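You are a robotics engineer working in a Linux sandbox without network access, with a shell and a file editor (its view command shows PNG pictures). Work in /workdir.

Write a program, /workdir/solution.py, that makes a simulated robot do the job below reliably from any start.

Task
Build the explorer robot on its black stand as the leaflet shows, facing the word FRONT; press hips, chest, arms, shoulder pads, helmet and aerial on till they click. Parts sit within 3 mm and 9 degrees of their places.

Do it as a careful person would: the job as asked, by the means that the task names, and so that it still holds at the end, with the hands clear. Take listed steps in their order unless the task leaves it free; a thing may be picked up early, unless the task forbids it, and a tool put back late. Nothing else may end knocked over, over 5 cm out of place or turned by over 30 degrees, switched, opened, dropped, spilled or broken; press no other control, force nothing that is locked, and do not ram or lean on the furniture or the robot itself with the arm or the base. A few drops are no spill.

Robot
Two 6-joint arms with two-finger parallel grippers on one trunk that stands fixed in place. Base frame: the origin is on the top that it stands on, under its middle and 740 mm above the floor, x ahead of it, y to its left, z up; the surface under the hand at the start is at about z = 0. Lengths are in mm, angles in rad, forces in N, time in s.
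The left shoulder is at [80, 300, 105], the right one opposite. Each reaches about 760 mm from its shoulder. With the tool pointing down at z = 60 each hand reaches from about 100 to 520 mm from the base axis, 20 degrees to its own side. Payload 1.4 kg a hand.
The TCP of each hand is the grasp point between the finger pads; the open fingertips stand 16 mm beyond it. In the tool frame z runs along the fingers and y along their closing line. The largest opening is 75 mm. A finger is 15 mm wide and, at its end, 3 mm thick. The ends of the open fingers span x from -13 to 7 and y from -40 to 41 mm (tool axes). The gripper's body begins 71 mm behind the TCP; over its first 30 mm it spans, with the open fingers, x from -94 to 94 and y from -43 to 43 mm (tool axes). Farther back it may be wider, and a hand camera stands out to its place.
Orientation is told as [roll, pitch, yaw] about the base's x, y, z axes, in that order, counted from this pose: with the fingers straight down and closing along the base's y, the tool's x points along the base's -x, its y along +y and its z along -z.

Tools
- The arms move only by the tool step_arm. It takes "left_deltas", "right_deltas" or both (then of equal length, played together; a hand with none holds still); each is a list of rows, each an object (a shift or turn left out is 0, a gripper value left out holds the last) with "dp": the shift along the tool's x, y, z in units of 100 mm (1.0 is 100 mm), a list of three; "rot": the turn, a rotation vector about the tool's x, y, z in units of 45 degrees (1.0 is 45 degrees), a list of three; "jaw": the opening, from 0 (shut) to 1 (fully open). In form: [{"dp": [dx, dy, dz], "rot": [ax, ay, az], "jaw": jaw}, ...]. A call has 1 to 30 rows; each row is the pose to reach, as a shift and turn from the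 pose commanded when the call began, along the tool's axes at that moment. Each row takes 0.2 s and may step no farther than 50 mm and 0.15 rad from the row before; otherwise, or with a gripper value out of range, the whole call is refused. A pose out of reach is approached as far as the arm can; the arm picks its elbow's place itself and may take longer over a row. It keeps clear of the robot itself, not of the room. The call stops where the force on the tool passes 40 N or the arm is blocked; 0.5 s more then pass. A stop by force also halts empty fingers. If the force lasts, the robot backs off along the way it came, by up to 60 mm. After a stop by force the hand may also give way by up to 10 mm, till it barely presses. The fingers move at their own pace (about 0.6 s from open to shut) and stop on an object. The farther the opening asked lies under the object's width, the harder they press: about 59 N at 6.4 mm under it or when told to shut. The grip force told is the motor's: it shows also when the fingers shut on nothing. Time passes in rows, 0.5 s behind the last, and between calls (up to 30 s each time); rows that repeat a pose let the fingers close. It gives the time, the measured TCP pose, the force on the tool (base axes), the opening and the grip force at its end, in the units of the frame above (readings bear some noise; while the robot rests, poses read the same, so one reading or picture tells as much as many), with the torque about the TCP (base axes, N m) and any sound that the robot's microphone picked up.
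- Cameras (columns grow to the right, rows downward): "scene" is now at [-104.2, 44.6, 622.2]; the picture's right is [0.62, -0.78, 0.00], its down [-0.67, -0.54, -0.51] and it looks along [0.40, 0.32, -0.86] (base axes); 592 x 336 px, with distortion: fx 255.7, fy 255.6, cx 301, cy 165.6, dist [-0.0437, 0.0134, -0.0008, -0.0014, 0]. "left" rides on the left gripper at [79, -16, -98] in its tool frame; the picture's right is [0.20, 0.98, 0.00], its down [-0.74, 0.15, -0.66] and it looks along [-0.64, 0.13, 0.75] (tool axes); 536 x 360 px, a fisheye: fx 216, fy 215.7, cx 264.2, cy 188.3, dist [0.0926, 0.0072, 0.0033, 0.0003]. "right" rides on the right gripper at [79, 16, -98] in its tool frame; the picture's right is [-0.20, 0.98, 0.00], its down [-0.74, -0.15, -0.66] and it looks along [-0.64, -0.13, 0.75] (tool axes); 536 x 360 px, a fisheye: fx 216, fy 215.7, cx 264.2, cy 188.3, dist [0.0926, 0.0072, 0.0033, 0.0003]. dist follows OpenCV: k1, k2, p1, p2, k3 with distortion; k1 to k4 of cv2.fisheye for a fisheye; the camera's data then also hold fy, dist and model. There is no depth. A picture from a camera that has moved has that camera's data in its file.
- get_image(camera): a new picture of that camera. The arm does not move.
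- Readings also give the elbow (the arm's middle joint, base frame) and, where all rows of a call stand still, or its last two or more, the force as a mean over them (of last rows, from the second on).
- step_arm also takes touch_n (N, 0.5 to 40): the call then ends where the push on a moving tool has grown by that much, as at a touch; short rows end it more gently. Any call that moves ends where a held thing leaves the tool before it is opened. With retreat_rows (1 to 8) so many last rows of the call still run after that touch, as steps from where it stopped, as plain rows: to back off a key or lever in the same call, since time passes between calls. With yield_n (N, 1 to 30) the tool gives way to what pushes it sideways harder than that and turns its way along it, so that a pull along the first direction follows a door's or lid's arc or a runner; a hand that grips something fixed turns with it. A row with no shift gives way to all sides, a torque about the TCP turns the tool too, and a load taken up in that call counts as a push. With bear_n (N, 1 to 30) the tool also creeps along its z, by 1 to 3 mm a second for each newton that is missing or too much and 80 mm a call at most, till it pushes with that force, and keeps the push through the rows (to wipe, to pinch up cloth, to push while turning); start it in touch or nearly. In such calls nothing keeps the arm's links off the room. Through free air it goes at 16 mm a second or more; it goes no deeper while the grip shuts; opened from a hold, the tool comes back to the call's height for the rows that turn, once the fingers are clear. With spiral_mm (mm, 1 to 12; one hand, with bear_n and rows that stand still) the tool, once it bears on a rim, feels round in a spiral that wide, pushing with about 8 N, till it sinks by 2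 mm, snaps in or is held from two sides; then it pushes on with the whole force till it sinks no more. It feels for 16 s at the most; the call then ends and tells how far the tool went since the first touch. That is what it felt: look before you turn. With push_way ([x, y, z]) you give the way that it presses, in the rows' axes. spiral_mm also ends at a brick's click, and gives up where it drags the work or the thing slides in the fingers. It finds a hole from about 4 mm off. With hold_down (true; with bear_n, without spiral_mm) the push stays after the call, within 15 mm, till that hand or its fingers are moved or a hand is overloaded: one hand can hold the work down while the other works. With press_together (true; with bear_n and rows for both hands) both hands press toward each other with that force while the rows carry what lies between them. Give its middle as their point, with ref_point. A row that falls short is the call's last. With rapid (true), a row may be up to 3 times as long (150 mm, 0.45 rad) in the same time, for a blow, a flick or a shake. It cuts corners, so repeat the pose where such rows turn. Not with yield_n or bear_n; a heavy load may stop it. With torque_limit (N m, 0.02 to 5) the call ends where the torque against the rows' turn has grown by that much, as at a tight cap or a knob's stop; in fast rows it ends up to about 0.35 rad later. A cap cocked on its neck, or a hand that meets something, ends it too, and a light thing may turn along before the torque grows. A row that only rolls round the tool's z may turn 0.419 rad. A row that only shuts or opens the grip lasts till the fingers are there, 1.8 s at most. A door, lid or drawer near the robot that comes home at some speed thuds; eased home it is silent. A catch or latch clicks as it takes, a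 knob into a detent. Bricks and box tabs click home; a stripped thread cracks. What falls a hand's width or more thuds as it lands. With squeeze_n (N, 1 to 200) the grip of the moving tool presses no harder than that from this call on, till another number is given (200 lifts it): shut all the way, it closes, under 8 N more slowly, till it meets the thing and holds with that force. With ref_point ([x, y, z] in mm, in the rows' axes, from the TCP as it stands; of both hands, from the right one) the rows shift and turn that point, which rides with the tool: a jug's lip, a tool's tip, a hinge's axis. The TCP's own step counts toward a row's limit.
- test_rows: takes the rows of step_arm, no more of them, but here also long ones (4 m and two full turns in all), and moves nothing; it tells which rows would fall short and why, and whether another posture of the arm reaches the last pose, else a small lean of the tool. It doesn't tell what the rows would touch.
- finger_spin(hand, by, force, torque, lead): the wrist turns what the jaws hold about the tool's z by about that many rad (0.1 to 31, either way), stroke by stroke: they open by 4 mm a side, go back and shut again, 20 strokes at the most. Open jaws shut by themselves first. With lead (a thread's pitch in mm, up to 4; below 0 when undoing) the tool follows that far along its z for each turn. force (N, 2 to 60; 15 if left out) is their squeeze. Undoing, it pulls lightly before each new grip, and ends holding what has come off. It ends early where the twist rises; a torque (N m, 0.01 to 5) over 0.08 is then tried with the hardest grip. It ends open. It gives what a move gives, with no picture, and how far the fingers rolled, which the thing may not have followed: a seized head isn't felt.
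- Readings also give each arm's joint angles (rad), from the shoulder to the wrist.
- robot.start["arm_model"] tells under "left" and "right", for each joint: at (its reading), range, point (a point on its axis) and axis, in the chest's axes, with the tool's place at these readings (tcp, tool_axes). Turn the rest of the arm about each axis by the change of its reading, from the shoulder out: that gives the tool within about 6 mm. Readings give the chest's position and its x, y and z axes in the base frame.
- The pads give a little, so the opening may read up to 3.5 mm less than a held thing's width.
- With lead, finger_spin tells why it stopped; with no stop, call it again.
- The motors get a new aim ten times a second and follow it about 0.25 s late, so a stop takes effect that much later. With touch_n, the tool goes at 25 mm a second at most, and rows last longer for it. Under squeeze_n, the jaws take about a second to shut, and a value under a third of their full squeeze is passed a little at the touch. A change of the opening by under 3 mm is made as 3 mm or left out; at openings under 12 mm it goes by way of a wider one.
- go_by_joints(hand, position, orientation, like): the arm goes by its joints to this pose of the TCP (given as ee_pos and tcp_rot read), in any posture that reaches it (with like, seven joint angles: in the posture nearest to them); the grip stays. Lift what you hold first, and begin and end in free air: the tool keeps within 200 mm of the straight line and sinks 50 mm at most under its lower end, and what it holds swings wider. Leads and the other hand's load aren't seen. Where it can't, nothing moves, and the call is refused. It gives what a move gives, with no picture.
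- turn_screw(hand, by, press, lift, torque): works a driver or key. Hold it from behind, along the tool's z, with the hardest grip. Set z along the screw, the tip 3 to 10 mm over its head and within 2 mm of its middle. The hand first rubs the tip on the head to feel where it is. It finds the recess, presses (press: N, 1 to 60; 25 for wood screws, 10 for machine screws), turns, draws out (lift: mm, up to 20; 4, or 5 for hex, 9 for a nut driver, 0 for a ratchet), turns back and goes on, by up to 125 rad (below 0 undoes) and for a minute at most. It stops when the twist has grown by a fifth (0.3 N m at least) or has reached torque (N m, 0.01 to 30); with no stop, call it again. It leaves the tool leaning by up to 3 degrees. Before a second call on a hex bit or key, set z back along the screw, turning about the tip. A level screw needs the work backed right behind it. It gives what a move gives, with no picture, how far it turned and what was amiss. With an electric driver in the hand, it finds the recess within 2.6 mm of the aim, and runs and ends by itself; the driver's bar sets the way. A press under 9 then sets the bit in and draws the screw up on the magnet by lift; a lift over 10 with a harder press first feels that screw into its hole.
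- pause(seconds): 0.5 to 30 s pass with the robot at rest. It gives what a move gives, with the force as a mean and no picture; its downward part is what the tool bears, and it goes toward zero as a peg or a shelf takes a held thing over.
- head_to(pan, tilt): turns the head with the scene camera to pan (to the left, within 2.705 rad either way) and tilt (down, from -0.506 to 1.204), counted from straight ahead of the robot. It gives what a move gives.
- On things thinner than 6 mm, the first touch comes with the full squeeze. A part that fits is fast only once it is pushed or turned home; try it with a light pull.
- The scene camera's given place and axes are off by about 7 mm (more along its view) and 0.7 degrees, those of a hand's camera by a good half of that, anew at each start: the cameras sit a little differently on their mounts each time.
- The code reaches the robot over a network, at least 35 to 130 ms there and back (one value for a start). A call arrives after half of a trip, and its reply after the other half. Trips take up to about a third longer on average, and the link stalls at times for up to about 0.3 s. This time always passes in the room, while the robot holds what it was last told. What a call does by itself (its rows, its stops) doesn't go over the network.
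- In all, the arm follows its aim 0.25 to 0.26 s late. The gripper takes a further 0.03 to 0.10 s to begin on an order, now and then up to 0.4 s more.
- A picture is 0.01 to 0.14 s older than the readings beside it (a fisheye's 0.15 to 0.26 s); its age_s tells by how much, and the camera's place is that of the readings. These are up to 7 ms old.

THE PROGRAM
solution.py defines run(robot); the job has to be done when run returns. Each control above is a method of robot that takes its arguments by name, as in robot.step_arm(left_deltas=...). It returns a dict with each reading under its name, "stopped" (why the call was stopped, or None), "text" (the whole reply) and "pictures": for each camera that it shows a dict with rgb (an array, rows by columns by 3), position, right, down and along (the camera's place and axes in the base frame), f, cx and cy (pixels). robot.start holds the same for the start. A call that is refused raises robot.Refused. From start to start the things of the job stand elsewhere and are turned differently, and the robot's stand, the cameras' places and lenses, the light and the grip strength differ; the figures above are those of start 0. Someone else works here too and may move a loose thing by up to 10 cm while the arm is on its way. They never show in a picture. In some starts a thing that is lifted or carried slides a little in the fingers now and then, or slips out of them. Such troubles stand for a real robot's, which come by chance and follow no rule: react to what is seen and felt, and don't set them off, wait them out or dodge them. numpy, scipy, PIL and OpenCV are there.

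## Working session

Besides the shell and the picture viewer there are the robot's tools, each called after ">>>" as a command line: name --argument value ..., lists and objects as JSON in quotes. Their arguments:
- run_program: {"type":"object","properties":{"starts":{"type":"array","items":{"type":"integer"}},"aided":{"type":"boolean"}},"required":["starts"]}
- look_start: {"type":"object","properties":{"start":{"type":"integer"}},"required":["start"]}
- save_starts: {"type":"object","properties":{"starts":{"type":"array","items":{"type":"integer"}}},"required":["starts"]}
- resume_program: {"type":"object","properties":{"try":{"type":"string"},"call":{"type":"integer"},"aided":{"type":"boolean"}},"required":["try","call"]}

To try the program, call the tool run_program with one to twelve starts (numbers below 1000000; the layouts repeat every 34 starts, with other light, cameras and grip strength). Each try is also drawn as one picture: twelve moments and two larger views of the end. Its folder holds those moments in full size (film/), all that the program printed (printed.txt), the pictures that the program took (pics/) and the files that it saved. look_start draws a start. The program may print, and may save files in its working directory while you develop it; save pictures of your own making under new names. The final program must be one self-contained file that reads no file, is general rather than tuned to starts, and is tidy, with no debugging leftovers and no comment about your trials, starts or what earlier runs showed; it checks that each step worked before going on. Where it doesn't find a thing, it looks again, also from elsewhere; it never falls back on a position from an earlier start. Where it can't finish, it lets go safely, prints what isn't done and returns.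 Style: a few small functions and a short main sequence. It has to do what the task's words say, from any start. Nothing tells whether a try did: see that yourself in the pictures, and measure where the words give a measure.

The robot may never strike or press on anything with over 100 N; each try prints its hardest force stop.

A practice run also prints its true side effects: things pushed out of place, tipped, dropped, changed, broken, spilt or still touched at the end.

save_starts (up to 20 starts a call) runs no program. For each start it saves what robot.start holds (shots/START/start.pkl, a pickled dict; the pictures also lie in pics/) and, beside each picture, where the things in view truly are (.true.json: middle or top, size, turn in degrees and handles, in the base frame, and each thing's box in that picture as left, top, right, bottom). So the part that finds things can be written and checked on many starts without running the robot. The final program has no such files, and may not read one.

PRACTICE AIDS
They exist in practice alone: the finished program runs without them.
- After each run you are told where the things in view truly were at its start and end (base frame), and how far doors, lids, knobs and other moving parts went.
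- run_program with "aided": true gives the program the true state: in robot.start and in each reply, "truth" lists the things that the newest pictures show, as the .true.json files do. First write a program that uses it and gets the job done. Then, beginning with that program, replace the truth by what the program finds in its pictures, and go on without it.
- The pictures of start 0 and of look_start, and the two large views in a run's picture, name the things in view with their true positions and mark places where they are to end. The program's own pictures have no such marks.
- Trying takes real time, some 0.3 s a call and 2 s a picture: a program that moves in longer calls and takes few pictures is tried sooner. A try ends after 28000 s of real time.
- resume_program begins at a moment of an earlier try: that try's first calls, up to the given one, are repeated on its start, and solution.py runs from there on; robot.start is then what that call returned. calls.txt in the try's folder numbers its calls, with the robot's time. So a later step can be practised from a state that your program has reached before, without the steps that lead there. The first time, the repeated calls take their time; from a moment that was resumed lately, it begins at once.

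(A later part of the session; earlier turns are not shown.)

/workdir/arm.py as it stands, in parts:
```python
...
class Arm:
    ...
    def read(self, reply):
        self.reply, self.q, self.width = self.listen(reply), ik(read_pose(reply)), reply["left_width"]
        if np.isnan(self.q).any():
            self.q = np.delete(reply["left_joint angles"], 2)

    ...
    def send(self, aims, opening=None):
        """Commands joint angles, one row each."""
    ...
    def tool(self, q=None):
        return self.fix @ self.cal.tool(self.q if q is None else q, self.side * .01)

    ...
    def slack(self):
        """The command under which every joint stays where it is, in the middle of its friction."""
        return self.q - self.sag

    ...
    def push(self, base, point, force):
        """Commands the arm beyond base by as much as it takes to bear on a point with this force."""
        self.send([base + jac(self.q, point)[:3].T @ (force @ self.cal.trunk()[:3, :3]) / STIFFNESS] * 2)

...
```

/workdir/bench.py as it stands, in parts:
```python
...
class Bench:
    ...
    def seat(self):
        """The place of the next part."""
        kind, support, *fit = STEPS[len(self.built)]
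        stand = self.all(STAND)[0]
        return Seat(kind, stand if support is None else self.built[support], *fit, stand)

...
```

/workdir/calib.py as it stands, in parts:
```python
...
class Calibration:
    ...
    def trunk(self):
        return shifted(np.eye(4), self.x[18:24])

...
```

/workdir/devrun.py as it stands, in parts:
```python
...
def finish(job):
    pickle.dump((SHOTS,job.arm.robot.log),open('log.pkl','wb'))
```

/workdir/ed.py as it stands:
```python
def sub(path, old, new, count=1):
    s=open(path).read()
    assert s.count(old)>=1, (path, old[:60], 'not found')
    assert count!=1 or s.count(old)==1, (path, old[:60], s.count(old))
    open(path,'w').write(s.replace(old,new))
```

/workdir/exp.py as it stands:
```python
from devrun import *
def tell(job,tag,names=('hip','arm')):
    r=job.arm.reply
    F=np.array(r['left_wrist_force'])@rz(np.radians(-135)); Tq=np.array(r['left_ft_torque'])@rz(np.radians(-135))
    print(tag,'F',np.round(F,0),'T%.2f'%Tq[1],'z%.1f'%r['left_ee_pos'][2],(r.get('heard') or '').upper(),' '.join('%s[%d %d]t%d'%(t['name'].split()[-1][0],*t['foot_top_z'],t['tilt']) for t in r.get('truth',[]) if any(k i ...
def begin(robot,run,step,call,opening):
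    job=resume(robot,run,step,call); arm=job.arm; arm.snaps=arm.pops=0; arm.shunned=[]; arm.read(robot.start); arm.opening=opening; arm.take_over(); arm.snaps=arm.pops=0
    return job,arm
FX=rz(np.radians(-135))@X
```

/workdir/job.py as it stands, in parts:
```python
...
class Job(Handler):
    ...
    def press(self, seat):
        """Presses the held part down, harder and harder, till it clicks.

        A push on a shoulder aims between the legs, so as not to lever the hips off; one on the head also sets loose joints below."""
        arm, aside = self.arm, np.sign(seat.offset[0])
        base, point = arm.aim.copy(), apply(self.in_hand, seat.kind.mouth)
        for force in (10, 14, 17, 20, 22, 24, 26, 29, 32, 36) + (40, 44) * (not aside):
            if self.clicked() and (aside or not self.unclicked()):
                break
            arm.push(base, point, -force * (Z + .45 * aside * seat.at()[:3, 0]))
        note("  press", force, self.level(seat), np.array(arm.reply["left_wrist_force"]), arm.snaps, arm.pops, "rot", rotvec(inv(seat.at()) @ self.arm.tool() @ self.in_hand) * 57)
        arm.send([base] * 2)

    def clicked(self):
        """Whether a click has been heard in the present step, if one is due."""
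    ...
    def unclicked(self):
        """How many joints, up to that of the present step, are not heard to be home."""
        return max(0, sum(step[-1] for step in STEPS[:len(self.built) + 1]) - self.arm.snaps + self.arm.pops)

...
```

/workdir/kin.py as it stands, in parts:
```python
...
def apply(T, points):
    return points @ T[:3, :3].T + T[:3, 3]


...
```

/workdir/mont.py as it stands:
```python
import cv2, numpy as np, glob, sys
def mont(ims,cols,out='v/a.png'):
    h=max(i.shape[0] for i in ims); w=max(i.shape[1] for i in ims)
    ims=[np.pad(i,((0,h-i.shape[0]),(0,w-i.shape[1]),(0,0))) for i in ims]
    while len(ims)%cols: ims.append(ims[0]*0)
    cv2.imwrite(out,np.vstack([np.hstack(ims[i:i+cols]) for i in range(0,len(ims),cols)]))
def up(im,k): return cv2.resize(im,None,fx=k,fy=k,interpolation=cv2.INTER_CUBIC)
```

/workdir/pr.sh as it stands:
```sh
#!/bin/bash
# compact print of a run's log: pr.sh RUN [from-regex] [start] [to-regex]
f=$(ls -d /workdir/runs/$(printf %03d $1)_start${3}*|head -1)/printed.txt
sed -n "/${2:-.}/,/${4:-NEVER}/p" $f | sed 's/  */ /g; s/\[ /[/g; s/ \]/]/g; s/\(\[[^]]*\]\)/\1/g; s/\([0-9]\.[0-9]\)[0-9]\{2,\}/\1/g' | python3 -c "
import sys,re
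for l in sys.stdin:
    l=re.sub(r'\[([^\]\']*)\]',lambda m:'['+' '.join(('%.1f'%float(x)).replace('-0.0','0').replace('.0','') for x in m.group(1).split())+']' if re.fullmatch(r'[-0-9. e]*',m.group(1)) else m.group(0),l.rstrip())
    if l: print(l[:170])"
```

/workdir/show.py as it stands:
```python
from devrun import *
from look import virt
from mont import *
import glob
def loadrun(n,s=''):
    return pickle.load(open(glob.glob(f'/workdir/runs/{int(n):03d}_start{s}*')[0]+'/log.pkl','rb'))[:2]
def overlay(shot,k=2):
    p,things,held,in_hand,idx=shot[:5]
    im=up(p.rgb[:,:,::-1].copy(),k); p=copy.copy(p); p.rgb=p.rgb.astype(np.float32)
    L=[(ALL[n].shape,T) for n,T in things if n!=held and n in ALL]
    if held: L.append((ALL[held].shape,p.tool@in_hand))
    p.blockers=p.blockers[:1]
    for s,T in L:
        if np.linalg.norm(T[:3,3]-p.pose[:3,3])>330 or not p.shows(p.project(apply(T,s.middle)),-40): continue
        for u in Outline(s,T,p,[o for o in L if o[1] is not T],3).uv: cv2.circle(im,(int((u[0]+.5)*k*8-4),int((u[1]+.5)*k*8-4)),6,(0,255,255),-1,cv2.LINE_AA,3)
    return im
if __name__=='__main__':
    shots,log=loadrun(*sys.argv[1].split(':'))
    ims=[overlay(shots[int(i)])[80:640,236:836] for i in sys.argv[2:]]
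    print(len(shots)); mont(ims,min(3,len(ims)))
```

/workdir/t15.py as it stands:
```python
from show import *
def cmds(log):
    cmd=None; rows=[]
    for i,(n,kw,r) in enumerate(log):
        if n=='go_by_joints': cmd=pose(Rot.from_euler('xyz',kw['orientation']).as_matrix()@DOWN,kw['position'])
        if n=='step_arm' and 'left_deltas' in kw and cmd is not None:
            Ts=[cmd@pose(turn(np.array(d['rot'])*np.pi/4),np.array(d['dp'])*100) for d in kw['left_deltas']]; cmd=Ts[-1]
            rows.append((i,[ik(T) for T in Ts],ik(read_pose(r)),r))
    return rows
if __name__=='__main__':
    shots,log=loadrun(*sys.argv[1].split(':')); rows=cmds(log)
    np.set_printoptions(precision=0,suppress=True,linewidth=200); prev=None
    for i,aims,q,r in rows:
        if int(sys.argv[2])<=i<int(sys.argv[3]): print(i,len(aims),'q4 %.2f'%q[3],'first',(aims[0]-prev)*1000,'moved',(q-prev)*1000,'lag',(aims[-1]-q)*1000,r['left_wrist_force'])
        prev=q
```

```bash
cd /workdir; for s in 0 1 3 5; do echo "== $s"; grep -E "^(step|[0-9]+ |Trace|[A-Za-z]*Error)" runs/033_start$s/printed.txt | cut -c1-110 | awk '/^[0-9]/{printf "%s:%s ", $1, $(NF-4); last=$0; next}{print ""; print}END{print ""; print last}'; done
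```

```text
== 0
0:26) 1:46) 2:68) 3:96) 4:115) 5:133) 6:159) 7:213) 
step 8: the helmet does not stand where it was put
8:319) 9:468) 10:498) 11:543) 12:577) 13:608) 14:629) 15:660) 16:684) 17:721) 
step 18: the aerial cannot be brought to its place

step 18: the aerial cannot be brought to its place

step 18: the aerial cannot be brought to its place

step 18: the aerial cannot be brought to its place

step 18: the aerial cannot be brought to its place

step 18: the aerial cannot be brought to its place

step 18: the aerial cannot be brought to its place

step 18: the aerial cannot be brought to its place

step 18: the aerial cannot be brought to its place

step 18: the aerial cannot be brought to its place

17 aerial (call 721) wall 1101 cpu 266
== 1
0:26) 1:48) 2:91) 3:116) 4:170) 5:188) 6:213) 7:237) 8:262) 
step 9: stopped in row 6 (left hand): the held thing left the tool; the commanded pose is now the measured one
9:357) 
step 10: there is no way to grip the helmet

step 10: stopped in row 29 (left hand): the held thing left the tool; the commanded pose is now the measured o
10:504) 11:553) 12:603) 
step 13: no free way
13:747) 14:786) 
step 15: the tank is not home
15:947) 
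step 16: the tank cannot be brought to its place

step 16: the tank cannot be brought to its place

step 16: the tank cannot be brought to its place

step 16: the tank cannot be brought to its place

step 16: the tank cannot be brought to its place

step 16: the tank cannot be brought to its place

step 16: the tank cannot be brought to its place

step 16: the tank cannot be brought to its place

step 16: the tank cannot be brought to its place

step 16: the tank cannot be brought to its place

15 tank (call 947) wall 1351 cpu 317
== 3
0:26) 1:53) 2:82) 3:136) 4:163) 5:204) 6:230) 7:316) 8:341) 9:392) 10:440) 
step 11: no free way
11:535) 12:564) 13:772) 14:811) 15:883) 16:935) 17:966) 18:1081) 
step 19: no free way
19:1131) 
19 lantern (call 1131) wall 1413 cpu 221
== 5
0:26) 1:59) 2:91) 3:112) 4:148) 5:181) 6:202) 7:227) 8:266) 9:416) 
step 10: a straight move is out of reach
10:531) 
step 11: the left arm or a part near it is not where it was

step 11: the left arm is not home
11:720) 12:751) 
step 13: a pose was out of reach

step 13: stopped in row 27 (left hand): the arm was blocked (arm near the robot's body); the commanded pose is
13:855) 14:879) 15:897) 16:928) 17:973) 
step 18: the aerial is not home

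step 18: the aerial cannot be brought to its place

step 18: the aerial cannot be brought to its place

step 18: the aerial cannot be brought to its place

step 18: the aerial cannot be brought to its place

step 18: the aerial cannot be brought to its place

step 18: the aerial cannot be brought to its place

step 18: the aerial cannot be brought to its place

step 18: the aerial cannot be brought to its place

step 18: the aerial cannot be brought to its place

17 aerial (call 973) wall 1358 cpu 306
```

View /workdir/runs/033_start3/film.png

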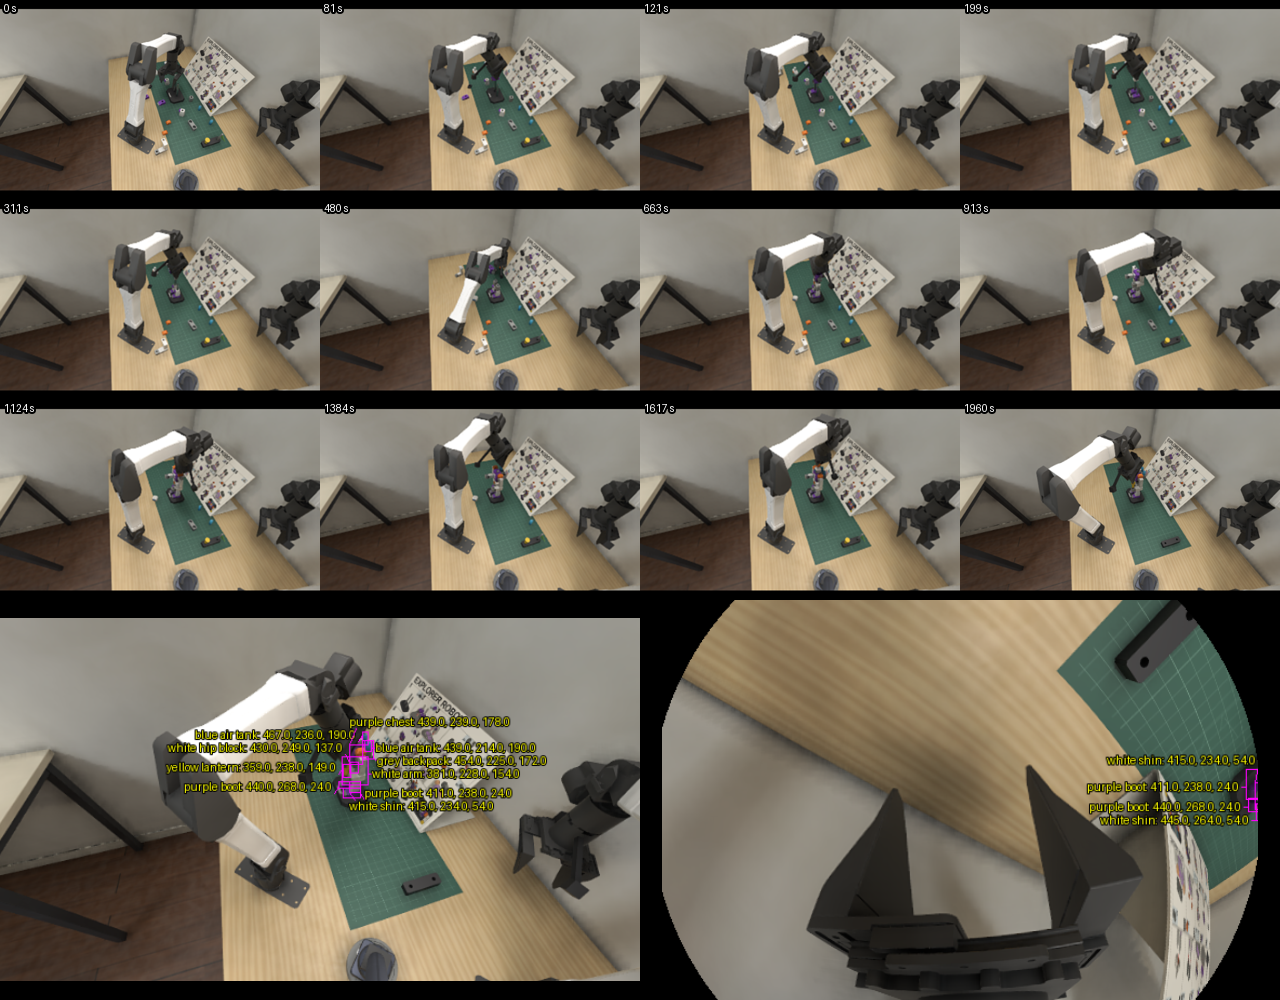

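```bash
cd /workdir; cat > sm.sh <<'E'
#!/bin/bash
# summary of a run: sm.sh RUN
for d in /workdir/runs/$(printf %03d $1)_start*; do echo "== ${d##*start}"; grep -E "^(step|[0-9]+ |Trace|[A-Za-z]*Error|not done|Not done)" $d/printed.txt | cut -c1-100 | uniq -c | awk '$2~/^[0-9]+$/{sub(/\)/,"",$(NF-4)); printf "%s:%s ", $2, $(NF-4); next}{n=$1; $1=""; print "\n   " $0 (n>1?" x" n:"")}END{print ""}'; done
E
chmod +x sm.sh; cat > snd.py <<'E'
from t15 import *
import re
# sounds by step: snd.py RUN starts
for s in sys.argv[2:]:
    shots,log=loadrun(sys.argv[1],s)
    steps=[(int(m.group(2)),int(m.group(1))) for m in re.finditer(r'^(\d+) .*\(call (\d+)\)',open('/workdir/runs/%03d_start%s/printed.txt'%(int(sys.argv[1]),s)).read(),re.M)]
    base=steps[0][0] if steps[0][1] else 0
    print(s,' | '.join('%d/%d %s %d'%(max([k for c,k in steps if c<=i+base] or [0]),i,r['heard'],r.get('left_wrist_force',[0,0,0])[2]) for i,(n,kw,r) in enumerate(log) if r.get('heard')))
E
python snd.py 33 0 1 3 5
```

```text
0 6/208 snap 22 | 8/463 snap 21 | 9/493 snap, pop 19 | 9/494 snap 0 | 10/538 snap 27 | 10/539 pop 1 | 11/572 snap 19 | 12/603 snap 17 | 16/709 snap 18
1 6/232 snap 16 | 8/352 snap 23 | 9/499 snap 18 | 10/548 snap 21 | 11/598 snap 17 | 12/742 snap 12 | 14/899 thud 0
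3 6/311 snap 22 | 8/387 snap 23 | 9/435 snap 17 | 10/530 snap 20 | 11/559 snap 21 | 12/767 snap 20 | 16/961 snap 16 | 17/1076 snap 15
5 6/222 snap 20 | 8/411 snap 19 | 9/526 snap 20 | 10/715 snap 24 | 11/746 snap 16 | 12/850 snap 17 | 16/968 snap 17 | 17/1019 thud -1
```

```bash
cd /workdir; cat > t39.py <<'E'
from show import *
shots,log=loadrun(*sys.argv[1].split(':'))
names=sys.argv[2].split(','); R=rz(np.radians(-135))
for rng in sys.argv[3:]:
  a,b=map(int,rng.split('-')); last=None
  for i,(n,kw,r) in enumerate(log):
    if a<=i<=b and r.get('truth'):
        s=' | '.join('%s %d,%d %d-%d y%d t%d'%(t['name'].split()[-1][:4],*t['centre'][:2],*t['foot_top_z'],t['yaw'],t['tilt']) for t in r['truth'] if any(k.strip('^') in t['name'] and (k[0]!='^' or t['foot_top_z'][0]>50) for k in names))
        if s!=last or r.get('heard') or r.get('stopped'):
            F='F%d,%d,%d T%.1f,%.1f'%(*np.rint(np.array(r['left_wrist_force'])@R),*(np.array(r['left_ft_torque'])@R)[:2]) if 'left_wrist_force' in r else ''
            print(i,n[:3],len(kw.get('left_deltas',[])),F,(r.get('heard') or '').upper(),(r.get('stopped') or '')[:60],s)
        last=s
E
python t39.py 33:0 hip,chest,^arm 485-496 530-542; ./pr.sh 33 "^9 " 0 "^11 " | grep -E "plan|grip|down|press|mounted"
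```

```text
485 ste 5 F-1,1,4 T-0.0,-0.1   bloc 430,249 112-162 y-135 t0 | ches 439,239 149-207 y-136 t0 | arm 451,298 123-199 y-134 t2
486 ste 3 F-4,1,5 T-0.0,-0.1   bloc 430,249 112-163 y-135 t0 | ches 439,239 149-207 y-135 t0 | arm 450,297 118-193 y-134 t0
487 ste 2 F-7,2,9 T-0.0,-0.2   bloc 430,249 112-163 y-135 t0 | ches 439,239 149-207 y-135 t0 | arm 451,297 118-193 y-134 t0
488 ste 2 F-10,1,13 T-0.0,-0.2   bloc 430,249 112-163 y-135 t0 | ches 439,239 149-207 y-135 t0 | arm 451,297 117-193 y-134 t0
489 ste 2 F-8,1,14 T-0.0,-0.2   bloc 430,249 112-162 y-135 t0 | ches 439,239 149-207 y-135 t0 | arm 451,297 117-193 y-134 t0
493 ste 2 F-13,2,20 T0.0,-0.1 SNAP, POP  bloc 429,249 112-162 y-135 t0 | ches 439,239 148-206 y-135 t0 | arm 450,297 116-191 y-134 t0
494 ste 6 F0,1,0 T-0.2,0.2 SNAP  bloc 429,249 112-162 y-135 t0 | ches 439,239 148-206 y-135 t0 | arm 450,297 116-191 y-134 t0
530 ste 2 F4,0,10 T0.1,0.3   bloc 429,249 112-162 y-135 t0 | ches 439,239 148-206 y-135 t0 | arm 450,297 116-191 y-134 t0 | arm 380,227 117-192 y-133 t0
538 ste 2 F10,2,27 T-0.2,0.5 SNAP  bloc 429,249 112-162 y-135 t0 | ches 439,239 148-206 y-135 t0 | arm 450,297 116-191 y-134 t0 | arm 380,227 116-191 y-133 t0
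539 ste 4 F1,1,2 T-0.0,-0.0 POP  bloc 430,249 112-162 y-135 t0 | ches 439,239 148-207 y-135 t0 | arm 450,298 116-192 y-134 t0 | arm 380,227 116-191 y-133 t0
540 ste 2 F0,2,0 T-0.0,0.0   bloc 430,249 112-162 y-135 t0 | ches 439,240 148-206 y-135 t0 | arm 451,298 116-191 y-134 t0 | arm 380,227 116-191 y-133 t0
 plan 4.5 w 18 lean 32.0
 gripped -0.9 share 0.22 in hand [-0.1 1.1 2.3 0.2 -0.1 0.7]
 down [-0.5 -0.8 7] [1.6 0.4 3.9] rot [0.2 1.8 0]
 press 32 [8.2 -0.1 -7.6] [10.9 8.1 19.6] 3 1 rot [-0.1 -1.8 -0.9]
 mounted 0.39 [-0.1 0.1 -0.2 -0.1 -0.2 0.2]
 plan 1.8 w 35 lean 16.0
 gripped -1.9 share 0.3 in hand [-0.1 -0.7 0.2 0.4 -0.1 1.6]
 plan 7.6 w 18 lean 44.0
 gripped -0.9 share 0.16 in hand [-0.6 0.3 1.8 1.2 -0.1 1.2]
 down [0.2 -0.2 0.9] [0.6 -1.3 2] rot [0.2 0 0.3]
 press 36 [0.6 -2.9 -11.7] [-5.8 -8.3 27] 5 1 rot [-1 -1.1 0.4]
 mounted 0.33 [0 -0.2 0.5 0.1 0.1 1.8]
```

```bash
cd /workdir; ./pr.sh 33 "^6 " 0 "^7 " | tail -9; python t39.py 33:0 hip 205-213
```

```text
 gripped -0.6 share 0.22 in hand [-0.8 -0.3 1.3 -0.1 0 0.2]
 S 0.3 0.38 [0.1 -0.4 0] at [1.1 -2.1 20.2] rot [-0.3 -0.5 0.1]
 S 0.33 0.38 [-0.1 -0.2 0.1] at [0.8 -0.9 4] rot [0.3 -0.1 0.1]
 miss [4.1 -0.4 0.2] 1
 engaged [-0.1 -0.1 -5.7] [-0.6 0.4 0]
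 down [0 0.3 1.6] [2.7 -0.5 1.9] rot [0.2 0.1 0.1]
 press 32 [4.8 -1.6 -6.4] [3.6 0.5 22.1] 1 0 rot [-0.4 -1 -0.2]
 mounted 0.45 [0.3 -0.1 0.5 -0.1 0 0.2]
7 waist (call 213) wall 375 cpu 115
205 ste 2 F-1,2,17 T-0.0,0.0   bloc 429,249 113-164 y-135 t0
208 ste 2 F-3,2,22 T-0.3,-0.2 SNAP  bloc 430,249 112-163 y-135 t0
210 ste 2 F0,0,0 T0.0,0.0   bloc 430,249 112-162 y-135 t0
```

```bash
cd /workdir; python - <<'E'
from ed import sub
sub('exp.py',"    r=job.arm.reply\n","    r=job.arm.reply; log=job.arm.robot.log; heard=' '.join(x[2].get('heard') or '' for x in log[CUR.get('told',0):]).split(); CUR['told']=len(log)\n")
sub('exp.py',"'T%.2f'%Tq[1],'z%.1f'%r['left_ee_pos'][2],(r.get('heard') or '').upper()","'T%.2f,%.2f'%tuple(Tq[:2]),'z%.1f'%r['left_ee_pos'][2],' '.join(heard).upper()")
open('exp.py','a').write('''FY=np.cross(Z,FX)
def wrench(arm,base,point,F,M):
    R=arm.cal.trunk()[:3,:3]
    arm.send([base+jac(arm.q,point).T@np.r_[F@R,M@R]/STIFFNESS]*2)
''')
E
cat > solution.py <<'E'
import sys; sys.path.insert(0,'/workdir')
from exp import *
def run(robot):
    job,arm=begin(robot,33,6,210,robot.start['left_width']-7)
    try:
        point=apply(inv(arm.tool())@job.seat().at(),np.array([0,0,10.])); print(point, arm.width, arm.tool()[:3,1]@FY)
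        w=arm.width; tell(job,'start')
        for rep in range(4):
            base=arm.slack(); pops=arm.pops
            for m in (0,400,600,800,1000,1200,1400,1600):
                wrench(arm,base,point,-(14+m/90)*Z,m*FX*(1 if rep%2 else -1)); tell(job,m)
                if arm.pops>pops: break
            wrench(arm,base,point,-20*Z,0*Z); tell(job,'straight')
            arm.send([base]*2); arm.jaw(w+8); tell(job,'open'); arm.jaw(w-7)
            base=arm.slack(); wrench(arm,base,point,7*Z,0*Z); tell(job,'pull'); arm.send([base]*2)
            for f in (20,32): wrench(arm,base,point,-f*Z,0*Z)
            tell(job,'press'); arm.send([base]*2)
    except Exception: traceback.print_exc(file=sys.stdout)
    finish(job)
E
```

```text
(no output)
```

>>> resume_program --try "033_start0" --call 210 --aided true

```text
start 0: the program ran to its end; ended at 484 s after 69 calls; force stops 0; side effects: fig hips is still touched; picture: runs/034_start0/film.png
truly, at the start (base frame, mm): purple boot middle [432.0, 398.0, 8.0], turned -150.0 degrees; white shin middle [371.0, 360.0, 22.0], turned -132.0 degrees; grey thigh middle [486.0, 357.0, 18.0], turned 178.0 degrees; purple boot middle [256.0, 282.0, 8.0], turned -158.0 degrees; white shin middle [322.0, 179.0, 22.0], turned -136.0 degrees; grey thigh middle [411.0, 103.0, 18.0], turned -113.0 degrees; black waist middle [532.0, 445.0, 8.0], turned -150.0 degrees; blue air tank middle [335.0, 97.0, 23.0], turned -137.0 degrees; blue air tank middle [266.0, 46.0, 23.0], turned -163.0 degrees; grey backpack middle [200.0, 112.0, 11.0], turned -136.0 degrees; flag middle [236.0, -78.0, 47.0], turned -135.0 degrees; yellow lantern middle [202.0, -21.0, 33.0], turned -135.0 degrees; white hip block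 middle [426.0, 515.0, 25.0], turned -114.0 degrees; purple chest middle [637.0, 381.0, 29.0], turned -147.0 degrees; white arm middle [512.0, 569.0, 38.0], turned -129.0 degrees; white arm middle [96.0, 132.0, 38.0], turned -163.0 degrees
truly, at the end (base frame, mm): purple boot middle [411.0, 238.0, 24.0], turned -135.0 degrees; white shin middle [416.0, 234.0, 54.0], turned -135.0 degrees; grey thigh middle [416.0, 232.0, 94.0], turned 135.0 degrees; purple boot middle [441.0, 268.0, 24.0], turned -135.0 degrees; white shin middle [445.0, 263.0, 54.0], turned -135.0 degrees; grey thigh middle [446.0, 262.0, 94.0], turned -135.0 degrees; black waist middle [532.0, 445.0, 8.0], turned -150.0 degrees; blue air tank middle [335.0, 97.0, 23.0], turned -137.0 degrees; blue air tank middle [266.0, 46.0, 23.0], turned -163.0 degrees; grey backpack middle [200.0, 112.0, 11.0], turned -136.0 degrees; flag middle [236.0, -78.0, 47.0], turned -135.0 degrees; yellow lantern middle [202.0, -21.0, 33.0], turned -135.0 degrees; white hip block middle [430.0, 249.0, 137.0], turned -135.0 degrees; purple chest middle [367.0, 404.0, 29.0], turned -157.0 degrees; white arm middle [512.0, 569.0, 38.0], turned -129.0 degrees; white arm middle [96.0, 132.0, 38.0], turned -163.0 degrees
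 F [-1.  2. 14.] T-0.35,-0.11 z133.2  b[112 162]t0
600 F [-2.  3. 17.] T-0.35,0.06 z132.8  b[112 162]t0
800 F [-1.  2. 18.] T0.16,0.13 z132.4  b[112 162]t0
1000 F [-0.  1. 18.] T0.68,0.35 z130.1  b[112 162]t0
1200 F [-1.  3. 21.] T0.59,0.23 z128.5  b[112 162]t0
1400 F [-1.  3. 21.] T0.55,0.21 z126.0  b[112 162]t0
1600 F [-1.  4. 24.] T0.64,0.18 z125.5  b[112 162]t0
straight F [-1. -0. 17.] T0.08,0.08 z133.2  b[112 162]t0
open F [-1. -0.  1.] T0.01,-0.01 z136.9  b[112 162]t0
pull F [ 0.  0. -4.] T0.05,-0.06 z138.1  b[112 162]t0
press F [-1.  0. 22.] T0.33,0.30 z126.3  b[112 162]t0
0 F [-0. -2. 10.] T0.46,0.22 z134.2  b[112 162]t0
400 F [-0. -2. 14.] T0.18,0.21 z134.0  b[112 162]t0
600 F [ 0. -2. 15.] T0.22,0.28 z133.8  b[112 162]t0
800 F [-0. -3. 17.] T0.13,0.25 z133.2  b[112 162]t0
1000 F [ 0. -4. 18.] T0.00,0.30 z132.9  b[112 162]t0
1200 F [-0. -2. 21.] T-0.17,0.33 z132.8  b[112 162]t0
1400 F [ 0. -4. 23.] T-0.18,0.35 z132.0  b[112 162]t0
1600 F [-0. -2. 23.] T-0.25,0.48 z130.6  b[112 162]t0
straight F [-1.  1. 16.] T0.06,0.18 z133.2  b[112 162]t0
open F [ 1. -0. -0.] T0.02,0.04 z137.0  b[112 162]t0
pull F [ 1. -1. -5.] T0.10,-0.00 z138.0  b[112 162]t0
press F [-1.  0. 22.] T0.49,0.37 z126.3  b[112 162]t0
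0 F [-0. -1. 10.] T0.46,0.22 z134.2  b[112 162]t0
400 F [-1. -0. 14.] T0.36,0.16 z133.2  b[112 162]t0
600 F [-2.  1. 16.] T0.34,0.11 z132.7  b[112 162]t0
800 F [-0.  1. 18.] T0.64,0.24 z131.6  b[112 162]t0
1000 F [-0.  0. 19.] T0.83,0.40 z129.9  b[112 162]t0
1200 F [ 0.  1. 19.] T0.74,0.29 z128.3  b[112 162]t0
1400 F [-2.  4. 22.] T0.63,0.18 z126.1  b[112 162]t0
1600 F [-3.  4. 24.] T0.87,0.13 z125.6  b[112 162]t0
straight F [ 0. -0. 16.] T0.24,0.18 z133.4  b[112 162]t0
open F [ 0. -0.  0.] T0.03,0.03 z136.8  b[112 162]t0
pull F [ 1. -0. -6.] T0.06,-0.01 z137.9  b[112 162]t0
press F [-1. -1. 22.] T0.25,0.35 z126.2  b[112 162]t0
0 F [-1. -2.  9.] T0.35,0.20 z134.5  b[112 162]t0
400 F [ 0. -2. 13.] T0.13,0.16 z133.8  b[112 162]t0
600 F [-1. -2. 16.] T0.11,0.18 z133.9  b[112 162]t0
800 F [-1. -3. 18.] T0.04,0.18 z133.5  b[112 162]t0
1000 F [-1. -3. 19.] T0.06,0.21 z133.2  b[112 162]t0
1200 F [-1. -3. 21.] T0.01,0.25 z132.9  b[112 162]t0
1400 F [-1. -5. 22.] T-0.09,0.33 z132.3  b[112 162]t0
1600 F [-0. -4. 22.] T0.01,0.43 z130.7  b[112 162]t0
straight F [-1. -1. 15.] T0.17,0.13 z133.0  b[112 162]t0
open F [-0. -0. -1.] T0.02,-0.02 z136.9  b[112 162]t0
pull F [ 1. -1. -4.] T0.12,-0.02 z138.3  b[112 162]t0
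press F [-1. -2. 22.] T0.49,0.40 z127.0  b[112 162]t0
```

```bash
cd /workdir; cat > solution.py <<'E'
import sys; sys.path.insert(0,'/workdir')
from exp import *
N=('hip','chest','arm')
def run(robot):
    job,arm=begin(robot,21,9,353,11)
    try:
        point=apply(inv(arm.tool())@job.seat().at(2),RIGHT_ARM.mouth)
        base=arm.aim.copy()
        for f in range(10,45,2):
            arm.push(base,point,-f*(Z-.5*FX))
            if arm.snaps: break
        tell(job,f,N); arm.send([base]*2)
        for rep in range(3):
            pops=arm.pops
            for f in range(20,42,2):
                arm.push(base,point,-f*Z)
                if arm.pops>pops: break
            tell(job,f,N)
            for o in (0,.2): arm.push(base,point,-38*(Z+o*FX)); tell(job,'more',N)
            arm.send([base]*2); arm.jaw(20); tell(job,'rest',N); arm.jaw(11)
            for f in (20,28,34): arm.push(base,point,-f*(Z-.6*FX))
            tell(job,'centre',N); arm.push(base,point,-15*(Z-.6*FX)); arm.send([base]*2); tell(job,'rest',N)
    except Exception: traceback.print_exc(file=sys.stdout)
    finish(job)
E
```

```text
(no output)
```

>>> resume_program --try "021_start2" --call 353 --aided true

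```text
start 2: the program ran to its end; ended at 720 s after 66 calls; force stops 0; side effects: fig arm a is still touched; picture: runs/035_start2/film.png
truly, at the start (base frame, mm): purple boot middle [365.0, 445.0, 8.0], turned -113.0 degrees; white shin middle [377.0, 349.0, 22.0], turned -105.0 degrees; grey thigh middle [526.0, 301.0, 18.0], turned -154.0 degrees; purple boot middle [234.0, 302.0, 8.0], turned -146.0 degrees; white shin middle [325.0, 159.0, 22.0], turned -158.0 degrees; grey thigh middle [357.0, 84.0, 18.0], turned -154.0 degrees; black waist middle [533.0, 381.0, 8.0], turned -163.0 degrees; blue air tank middle [308.0, 47.0, 23.0], turned -150.0 degrees; blue air tank middle [296.0, 5.0, 23.0], turned -98.0 degrees; grey backpack middle [246.0, 71.0, 11.0], turned -136.0 degrees; flag middle [236.0, -78.0, 47.0], turned -135.0 degrees; yellow lantern middle [202.0, -21.0, 33.0], turned -135.0 degrees; white hip block middle [504.0, 495.0, 25.0], turned -108.0 degrees; purple chest middle [643.0, 371.0, 29.0], turned -141.0 degrees; white arm middle [549.0, 584.0, 38.0], turned -129.0 degrees; white arm middle [148.0, 234.0, 38.0], turned -119.0 degrees
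truly, at the end (base frame, mm): purple boot middle [410.0, 237.0, 24.0], turned -135.0 degrees; white shin middle [444.0, 263.0, 54.0], turned -134.0 degrees; purple boot middle [439.0, 267.0, 24.0], turned -134.0 degrees; white shin middle [414.0, 233.0, 54.0], turned -134.0 degrees; grey thigh middle [416.0, 231.0, 94.0], turned 136.0 degrees; black waist middle [430.0, 246.0, 140.0], turned -133.0 degrees; blue air tank middle [308.0, 47.0, 23.0], turned -150.0 degrees; blue air tank middle [296.0, 5.0, 23.0], turned -98.0 degrees; grey backpack middle [246.0, 71.0, 11.0], turned -136.0 degrees; flag middle [236.0, -78.0, 47.0], turned -135.0 degrees; yellow lantern middle [202.0, -21.0, 33.0], turned -135.0 degrees; white hip block middle [429.0, 248.0, 137.0], turned -134.0 degrees; purple chest middle [438.0, 238.0, 178.0], turned -135.0 degrees; white arm middle [449.0, 296.0, 155.0], turned -133.0 degrees; white arm middle [148.0, 234.0, 38.0], turned -119.0 degrees; orange shoulder pad middle [251.0, 218.0, 8.0], turned -177.0 degrees
24 F [-12.  -0.  18.] T0.11,-0.29 z179.9 SNAP b[112 162]t0 c[149 207]t0 a[117 192]t0
26 F [-2. -0. 20.] T0.04,-0.43 z179.5 POP b[111 162]t1 c[147 207]t1 a[115 191]t1
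more F [-2.  0. 27.] T0.13,-0.26 z170.1  b[111 166]t5 c[146 211]t5 a[112 190]t5
more F [ 3. -1. 25.] T0.06,-0.49 z170.3  b[111 166]t5 c[146 211]t5 a[112 190]t5
rest F [ 1. -0. -1.] T0.02,0.02 z181.7  b[114 164]t0 c[150 208]t0 a[118 193]t0
centre F [-17.  -0.  23.] T-0.00,-0.18 z172.2  b[113 164]t1 c[149 208]t1 a[117 193]t1
rest F [-1.  1.  0.] T0.04,-0.04 z181.7  b[113 164]t1 c[149 208]t1 a[118 193]t1
40 F [-4.  0. 27.] T0.19,-0.45 z165.0  b[111 166]t4 c[146 211]t4 a[112 191]t4
more F [-3.  0. 24.] T0.21,-0.39 z165.2  b[111 166]t4 c[146 211]t4 a[112 191]t4
more F [ 2. -0. 24.] T0.14,-0.47 z165.1  b[111 166]t5 c[146 212]t5 a[112 191]t5
rest F [ 1. -1. -1.] T0.04,-0.04 z176.1  b[114 164]t0 c[150 208]t0 a[118 193]t0
centre F [-20.   0.  23.] T0.01,0.18 z167.6  b[112 163]t0 c[148 207]t0 a[117 192]t0
rest F [-1.  1. -2.] T0.04,0.11 z176.4  b[112 163]t1 c[148 207]t1 a[117 193]t1
40 F [-5.  0. 23.] T0.18,-0.24 z159.5  b[111 166]t5 c[145 211]t5 a[112 191]t5
more F [-6. -1. 23.] T0.16,-0.17 z161.7  b[111 166]t5 c[145 212]t5 a[112 191]t5
more F [ 1. -1. 22.] T0.19,-0.30 z160.0  b[111 167]t5 c[145 212]t5 a[112 191]t5
rest F [ 0. -1.  0.] T-0.01,0.01 z174.3  b[114 164]t0 c[150 208]t0 a[118 193]t0
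centre F [-19.   1.  21.] T-0.02,0.13 z165.8  b[112 163]t0 c[149 207]t0 a[117 192]t0
rest F [-1. -0. -1.] T0.04,0.12 z174.7  b[112 163]t1 c[148 207]t1 a[117 193]t1
```

```bash
cd /workdir; python t39.py 33:1 hip 228-234; python t39.py 33:1 hip,chest,^arm 350-356 497-500 546-549; echo;  python t39.py 33:3 hip,chest,^arm 386-390 434-436 529-531; echo; python t39.py 33:5 hip,chest,^arm 410-414 525-527 714-716; grep -h "press" runs/033_start{1,3,5}/printed.txt | awk '{printf "%s ", $2}'
```

```text
228 ste 2 F-1,2,9 T-0.1,-0.1   bloc 430,249 113-164 y-134 t0
229 ste 2 F-1,3,12 T-0.1,-0.1   bloc 430,249 113-164 y-134 t1
232 ste 2 F-3,0,16 T-0.1,-0.4 SNAP  bloc 430,249 112-163 y-134 t1
234 ste 2 F0,1,0 T-0.0,-0.0   bloc 430,249 112-162 y-134 t0
350 ste 2 F1,0,18 T0.0,0.1   bloc 430,249 112-162 y-134 t0 | ches 439,239 149-208 y-135 t1
352 ste 2 F-2,1,23 T-0.1,-0.1 SNAP  bloc 430,249 112-162 y-134 t0 | ches 439,239 148-207 y-135 t1
354 ste 2 F-1,0,1 T0.0,-0.0   bloc 430,249 112-162 y-134 t0 | ches 439,239 149-207 y-135 t0
497 ste 2 F-8,0,16 T-0.0,-0.3   bloc 430,249 112-162 y-134 t0 | ches 439,239 149-207 y-135 t0 | arm 450,297 117-193 y-134 t0
499 ste 2 F-10,1,19 T0.0,-0.2 SNAP  bloc 430,249 112-162 y-134 t0 | ches 439,239 149-207 y-135 t0 | arm 451,297 117-192 y-134 t0
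546 ste 2 F6,2,19 T-0.1,-0.1   bloc 430,249 112-162 y-134 t0 | ches 439,239 148-207 y-135 t0 | arm 450,298 117-192 y-133 t0 | arm 381,228 116-193 y-135 t2
548 ste 2 F6,1,21 T-0.1,0.2 SNAP  bloc 430,249 112-162 y-134 t0 | ches 439,240 148-207 y-135 t0 | arm 450,298 117-192 y-133 t0 | arm 381,228 115-192 y-135 t2
549 ste 3 F-2,1,1 T-0.1,-0.4   bloc 430,249 112-162 y-134 t0 | ches 439,239 148-207 y-135 t0 | arm 450,298 117-192 y-133 t0 | arm 381,228 115-192 y-135 t2

386 ste 2 F-1,1,21 T0.2,0.2   bloc 430,249 112-162 y-135 t0 | ches 439,239 149-207 y-135 t1
387 ste 2 F-1,0,24 T0.5,0.3 SNAP  bloc 430,249 112-162 y-135 t0 | ches 440,239 148-207 y-135 t1
388 ste 5 F1,0,-1 T0.3,-0.0   bloc 430,248 112-163 y-135 t0 | ches 440,239 148-207 y-135 t0
389 ste 2 F0,0,-1 T0.0,-0.0   bloc 430,249 112-162 y-135 t0 | ches 439,239 149-207 y-135 t0
434 ste 2 F-11,2,16 T-0.1,-0.3   bloc 430,249 112-162 y-135 t0 | ches 439,239 149-207 y-135 t0 | arm 451,297 117-193 y-134 t0
435 ste 2 F-12,2,18 T-0.1,-0.3 SNAP  bloc 430,249 112-163 y-135 t0 | ches 439,239 149-207 y-135 t0 | arm 451,297 117-192 y-134 t0
436 ste 5 F-1,1,1 T-0.1,-0.1   bloc 430,249 112-162 y-135 t0 | ches 439,239 149-207 y-135 t0 | arm 451,297 116-192 y-134 t0
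529 ste 2 F8,1,18 T-0.1,0.4   bloc 430,249 112-162 y-135 t0 | ches 439,239 148-207 y-135 t0 | arm 451,297 117-192 y-135 t0 | arm 381,228 117-193 y-135 t1
530 ste 2 F9,1,21 T-0.2,0.5 SNAP  bloc 430,249 112-162 y-135 t0 | ches 439,239 148-207 y-135 t0 | arm 451,297 117-192 y-135 t0 | arm 381,228 116-192 y-135 t1
531 ste 4 F0,2,0 T-0.1,-0.2   bloc 430,249 112-162 y-135 t0 | ches 439,239 149-207 y-135 t0 | arm 451,297 117-192 y-135 t0 | arm 381,228 116-192 y-135 t1

410 ste 2 F0,0,16 T-0.1,-0.0   bloc 430,249 112-162 y-136 t0 | ches 439,239 149-208 y-136 t1
411 ste 2 F0,0,19 T-0.3,-0.1 SNAP  bloc 430,249 112-162 y-136 t0 | ches 439,239 148-207 y-136 t1
413 ste 2 F0,0,0 T-0.0,-0.0   bloc 430,249 112-162 y-136 t0 | ches 439,239 149-207 y-136 t0
525 ste 2 F-10,-1,20 T-0.2,-0.3   bloc 430,249 112-162 y-136 t0 | ches 439,239 149-207 y-136 t0 | arm 452,297 123-200 y-134 t2
526 ste 2 F-10,2,21 T-0.7,-0.4 SNAP  bloc 430,249 112-163 y-136 t0 | ches 439,239 149-207 y-137 t0 | arm 452,297 116-192 y-135 t0
714 ste 2 F7,0,22 T0.0,0.1   bloc 430,249 112-162 y-135 t0 | ches 439,239 148-207 y-136 t0 | arm 451,297 117-192 y-134 t0 | arm 381,228 116-193 y-136 t2
715 ste 2 F9,-1,25 T0.1,0.4 SNAP  bloc 430,249 112-162 y-135 t0 | ches 439,239 148-207 y-136 t0 | arm 451,297 117-192 y-134 t0 | arm 381,228 115-192 y-136 t2
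716 ste 3 F-3,1,0 T-0.0,-0.3   bloc 430,249 112-163 y-135 t0 | ches 439,239 148-207 y-136 t0 | arm 451,297 117-192 y-134 t0 | arm 381,228 115-192 y-136 t2
24 32 29 29 26 20 32 36 26 29 32 32 24 22 29 22 29 36 36 22 24 24 44 
```

```bash
cd /workdir; python - <<'E'
from ed import sub
sub('job.py',"""        for force in (10, 14, 17, 20, 22, 24, 26, 29, 32, 36) + (40, 44) * (not aside):
            if self.clicked() and (aside or not self.unclicked()):
                break
            arm.push(base, point, -force * (Z + .45 * aside * seat.at()[:3, 0]))
""","""        for force in (10, 14, 17, 20, 22, 24, 26, 29, 32, 36) if aside else (12, 38, 44) if seat.kind in (HIPS, CHEST) else (10, 16, 22, 26, 30, 36):
            inward = -min(.45 * force, 10.5) * aside * seat.at()[:3, 0]
            arm.push(base, point, inward - force * Z)
            if self.clicked():
                break
""")
sub('job.py',"""        arm.send([base] * 2)

    def clicked""","""        arm.push(base, point, .8 * inward - 7 * Z)
        arm.send([base] * 2)

    def clicked""")
sub('job.py',"A push on a shoulder aims between the legs, so as not to lever the hips off; one on the head also sets loose joints below.","A push on a shoulder aims between the legs, also while it eases, so as not to lever the hips off.")
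E
./pr.sh 33 "^7 " 0 "^9 " | grep -v "  S\|^ S\|miss " | head -40; python t39.py 33:0 helmet,aerial 213-970 | awk '{k=$0; sub(/^[0-9]+ [a-z_]+ [0-9]+ (F[^ ]+ T[^ ]+)? */,"",k); if(k!="")print}' | cut -c1-130 | tail -12; cat show.py
```

```text
7 waist (call 213) wall 375 cpu 115
 pinch helmet 5.3 tilt -0.44 tip z 21.1 26.22 32.8 by 126.0
found 23 missing []
 plan 1.1 w 32 lean 36.0
 seen helmet 0.12 [-0.2 -0.1 0 0 0 -0.3]
 gripped -0.4 share 0.28 in hand [5.8 -0.1 1.4 -0.9 1.3 -0.5]
 seen helmet 0.01 [0.6 -1.7 0 0 0 -0.6]
step 8: the helmet does not stand where it was put
found 23 missing []
 plan 5.3 w 26 lean 32.0
 seen waist 0.12 [-0.2 -0.5 0 0 0 0.5]
 gripped -1.4 share 0.32 in hand [-0.5 0 0.7 -0.1 -0.2 -0.3]
 engaged [0.4 -0.9 -2.1] [-1.6 0.1 2]
 coaxed [0 0 0] [1.1 -0.4 -2.9] [-0.6 1 -0.7]
 engaged [0.9 -0.3 -2.2] [-0.3 -0.6 0.8]
 coaxed [0 0 0] [2 0.4 -3.9] [0 1 -0.4]
 engaged [1.4 -0.6 -5.8] [-0.6 0.6 -0.8]
 down [1.4 -0.3 1.1] [0.8 -0.7 1.9] rot [0.1 0 -0.2]
 mounted 0.34 [0 0.1 0.7 0 0 -1.3]
8 chest (call 319) wall 518 cpu 152
 plan 1.2 w 38 lean 36.0
 seen chest 0.14 [0 -0.1 0 0 0 0.1]
 gripped -0.9 share 0.19 in hand [-0.4 0.1 2.2 -0.8 -0.2 -0.8]
 engaged [2 -2.7 -0.1] [-1.7 1 2.7]
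 coaxed [0 0 0] [1.7 -2.7 1.1] [-0.8 0.2 -0.3]
 engaged [2.6 -3.6 -0.3] [-1.8 0.7 3]
 coaxed [0 0 0] [2.2 -3.7 0.5] [-0.5 0.5 0.2]
 engaged [-0.7 -0.2 -0.2] [-1.4 -0.7 1.8]
 coaxed [0 0 0] [-0.6 0.1 0.8] [-0.3 0.7 0.3]
 engaged [1.8 -0.4 -7.2] [0 0.8 0.2]
 down [0.5 -0.7 1.7] [1.1 -0.4 1.3] rot [-0.2 0 0.2]
 press 32 [6.6 -1.8 -9.2] [1.9 0.5 21] 2 0 rot [-0.5 -1.7 -0.5]
 mounted 0.38 [-0.2 0.4 0.3 0 -0.2 -0.7]
9 right arm (call 468) wall 666 cpu 168
463 ste 2 F-2,1,21 T-0.0,0.1 SNAP  
493 ste 2 F-13,2,20 T0.0,-0.1 SNAP, POP  
494 ste 6 F0,1,0 T-0.2,0.2 SNAP  
538 ste 2 F10,2,27 T-0.2,0.5 SNAP  
539 ste 4 F1,1,2 T-0.0,-0.0 POP  
572 ste 2 F-11,0,19 T-0.1,0.3 SNAP  
603 ste 2 F7,0,17 T0.0,-0.1 SNAP  
709 ste 2 F0,0,18 T0.1,0.1 SNAP  
from devrun import *
from look import virt
from mont import *
import glob
def loadrun(n,s=''):
    return pickle.load(open(glob.glob(f'/workdir/runs/{int(n):03d}_start{s}*')[0]+'/log.pkl','rb'))[:2]
def overlay(shot,k=2):
    p,things,held,in_hand,idx=shot[:5]
    im=up(p.rgb[:,:,::-1].copy(),k); p=copy.copy(p); p.rgb=p.rgb.astype(np.float32)
    L=[(ALL[n].shape,T) for n,T in things if n!=held and n in ALL]
    if held: L.append((ALL[held].shape,p.tool@in_hand))
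    p.blockers=p.blockers[:1]
    for s,T in L:
        if np.linalg.norm(T[:3,3]-p.pose[:3,3])>330 or not p.shows(p.project(apply(T,s.middle)),-40): continue
        for u in Outline(s,T,p,[o for o in L if o[1] is not T],3).uv: cv2.circle(im,(int((u[0]+.5)*k*8-4),int((u[1]+.5)*k*8-4)),6,(0,255,255),-1,cv2.LINE_AA,3)
    return im
if __name__=='__main__':
    shots,log=loadrun(*sys.argv[1].split(':'))
    ims=[overlay(shots[int(i)])[80:640,236:836] for i in sys.argv[2:]]
    print(len(shots)); mont(ims,min(3,len(ims)))
```

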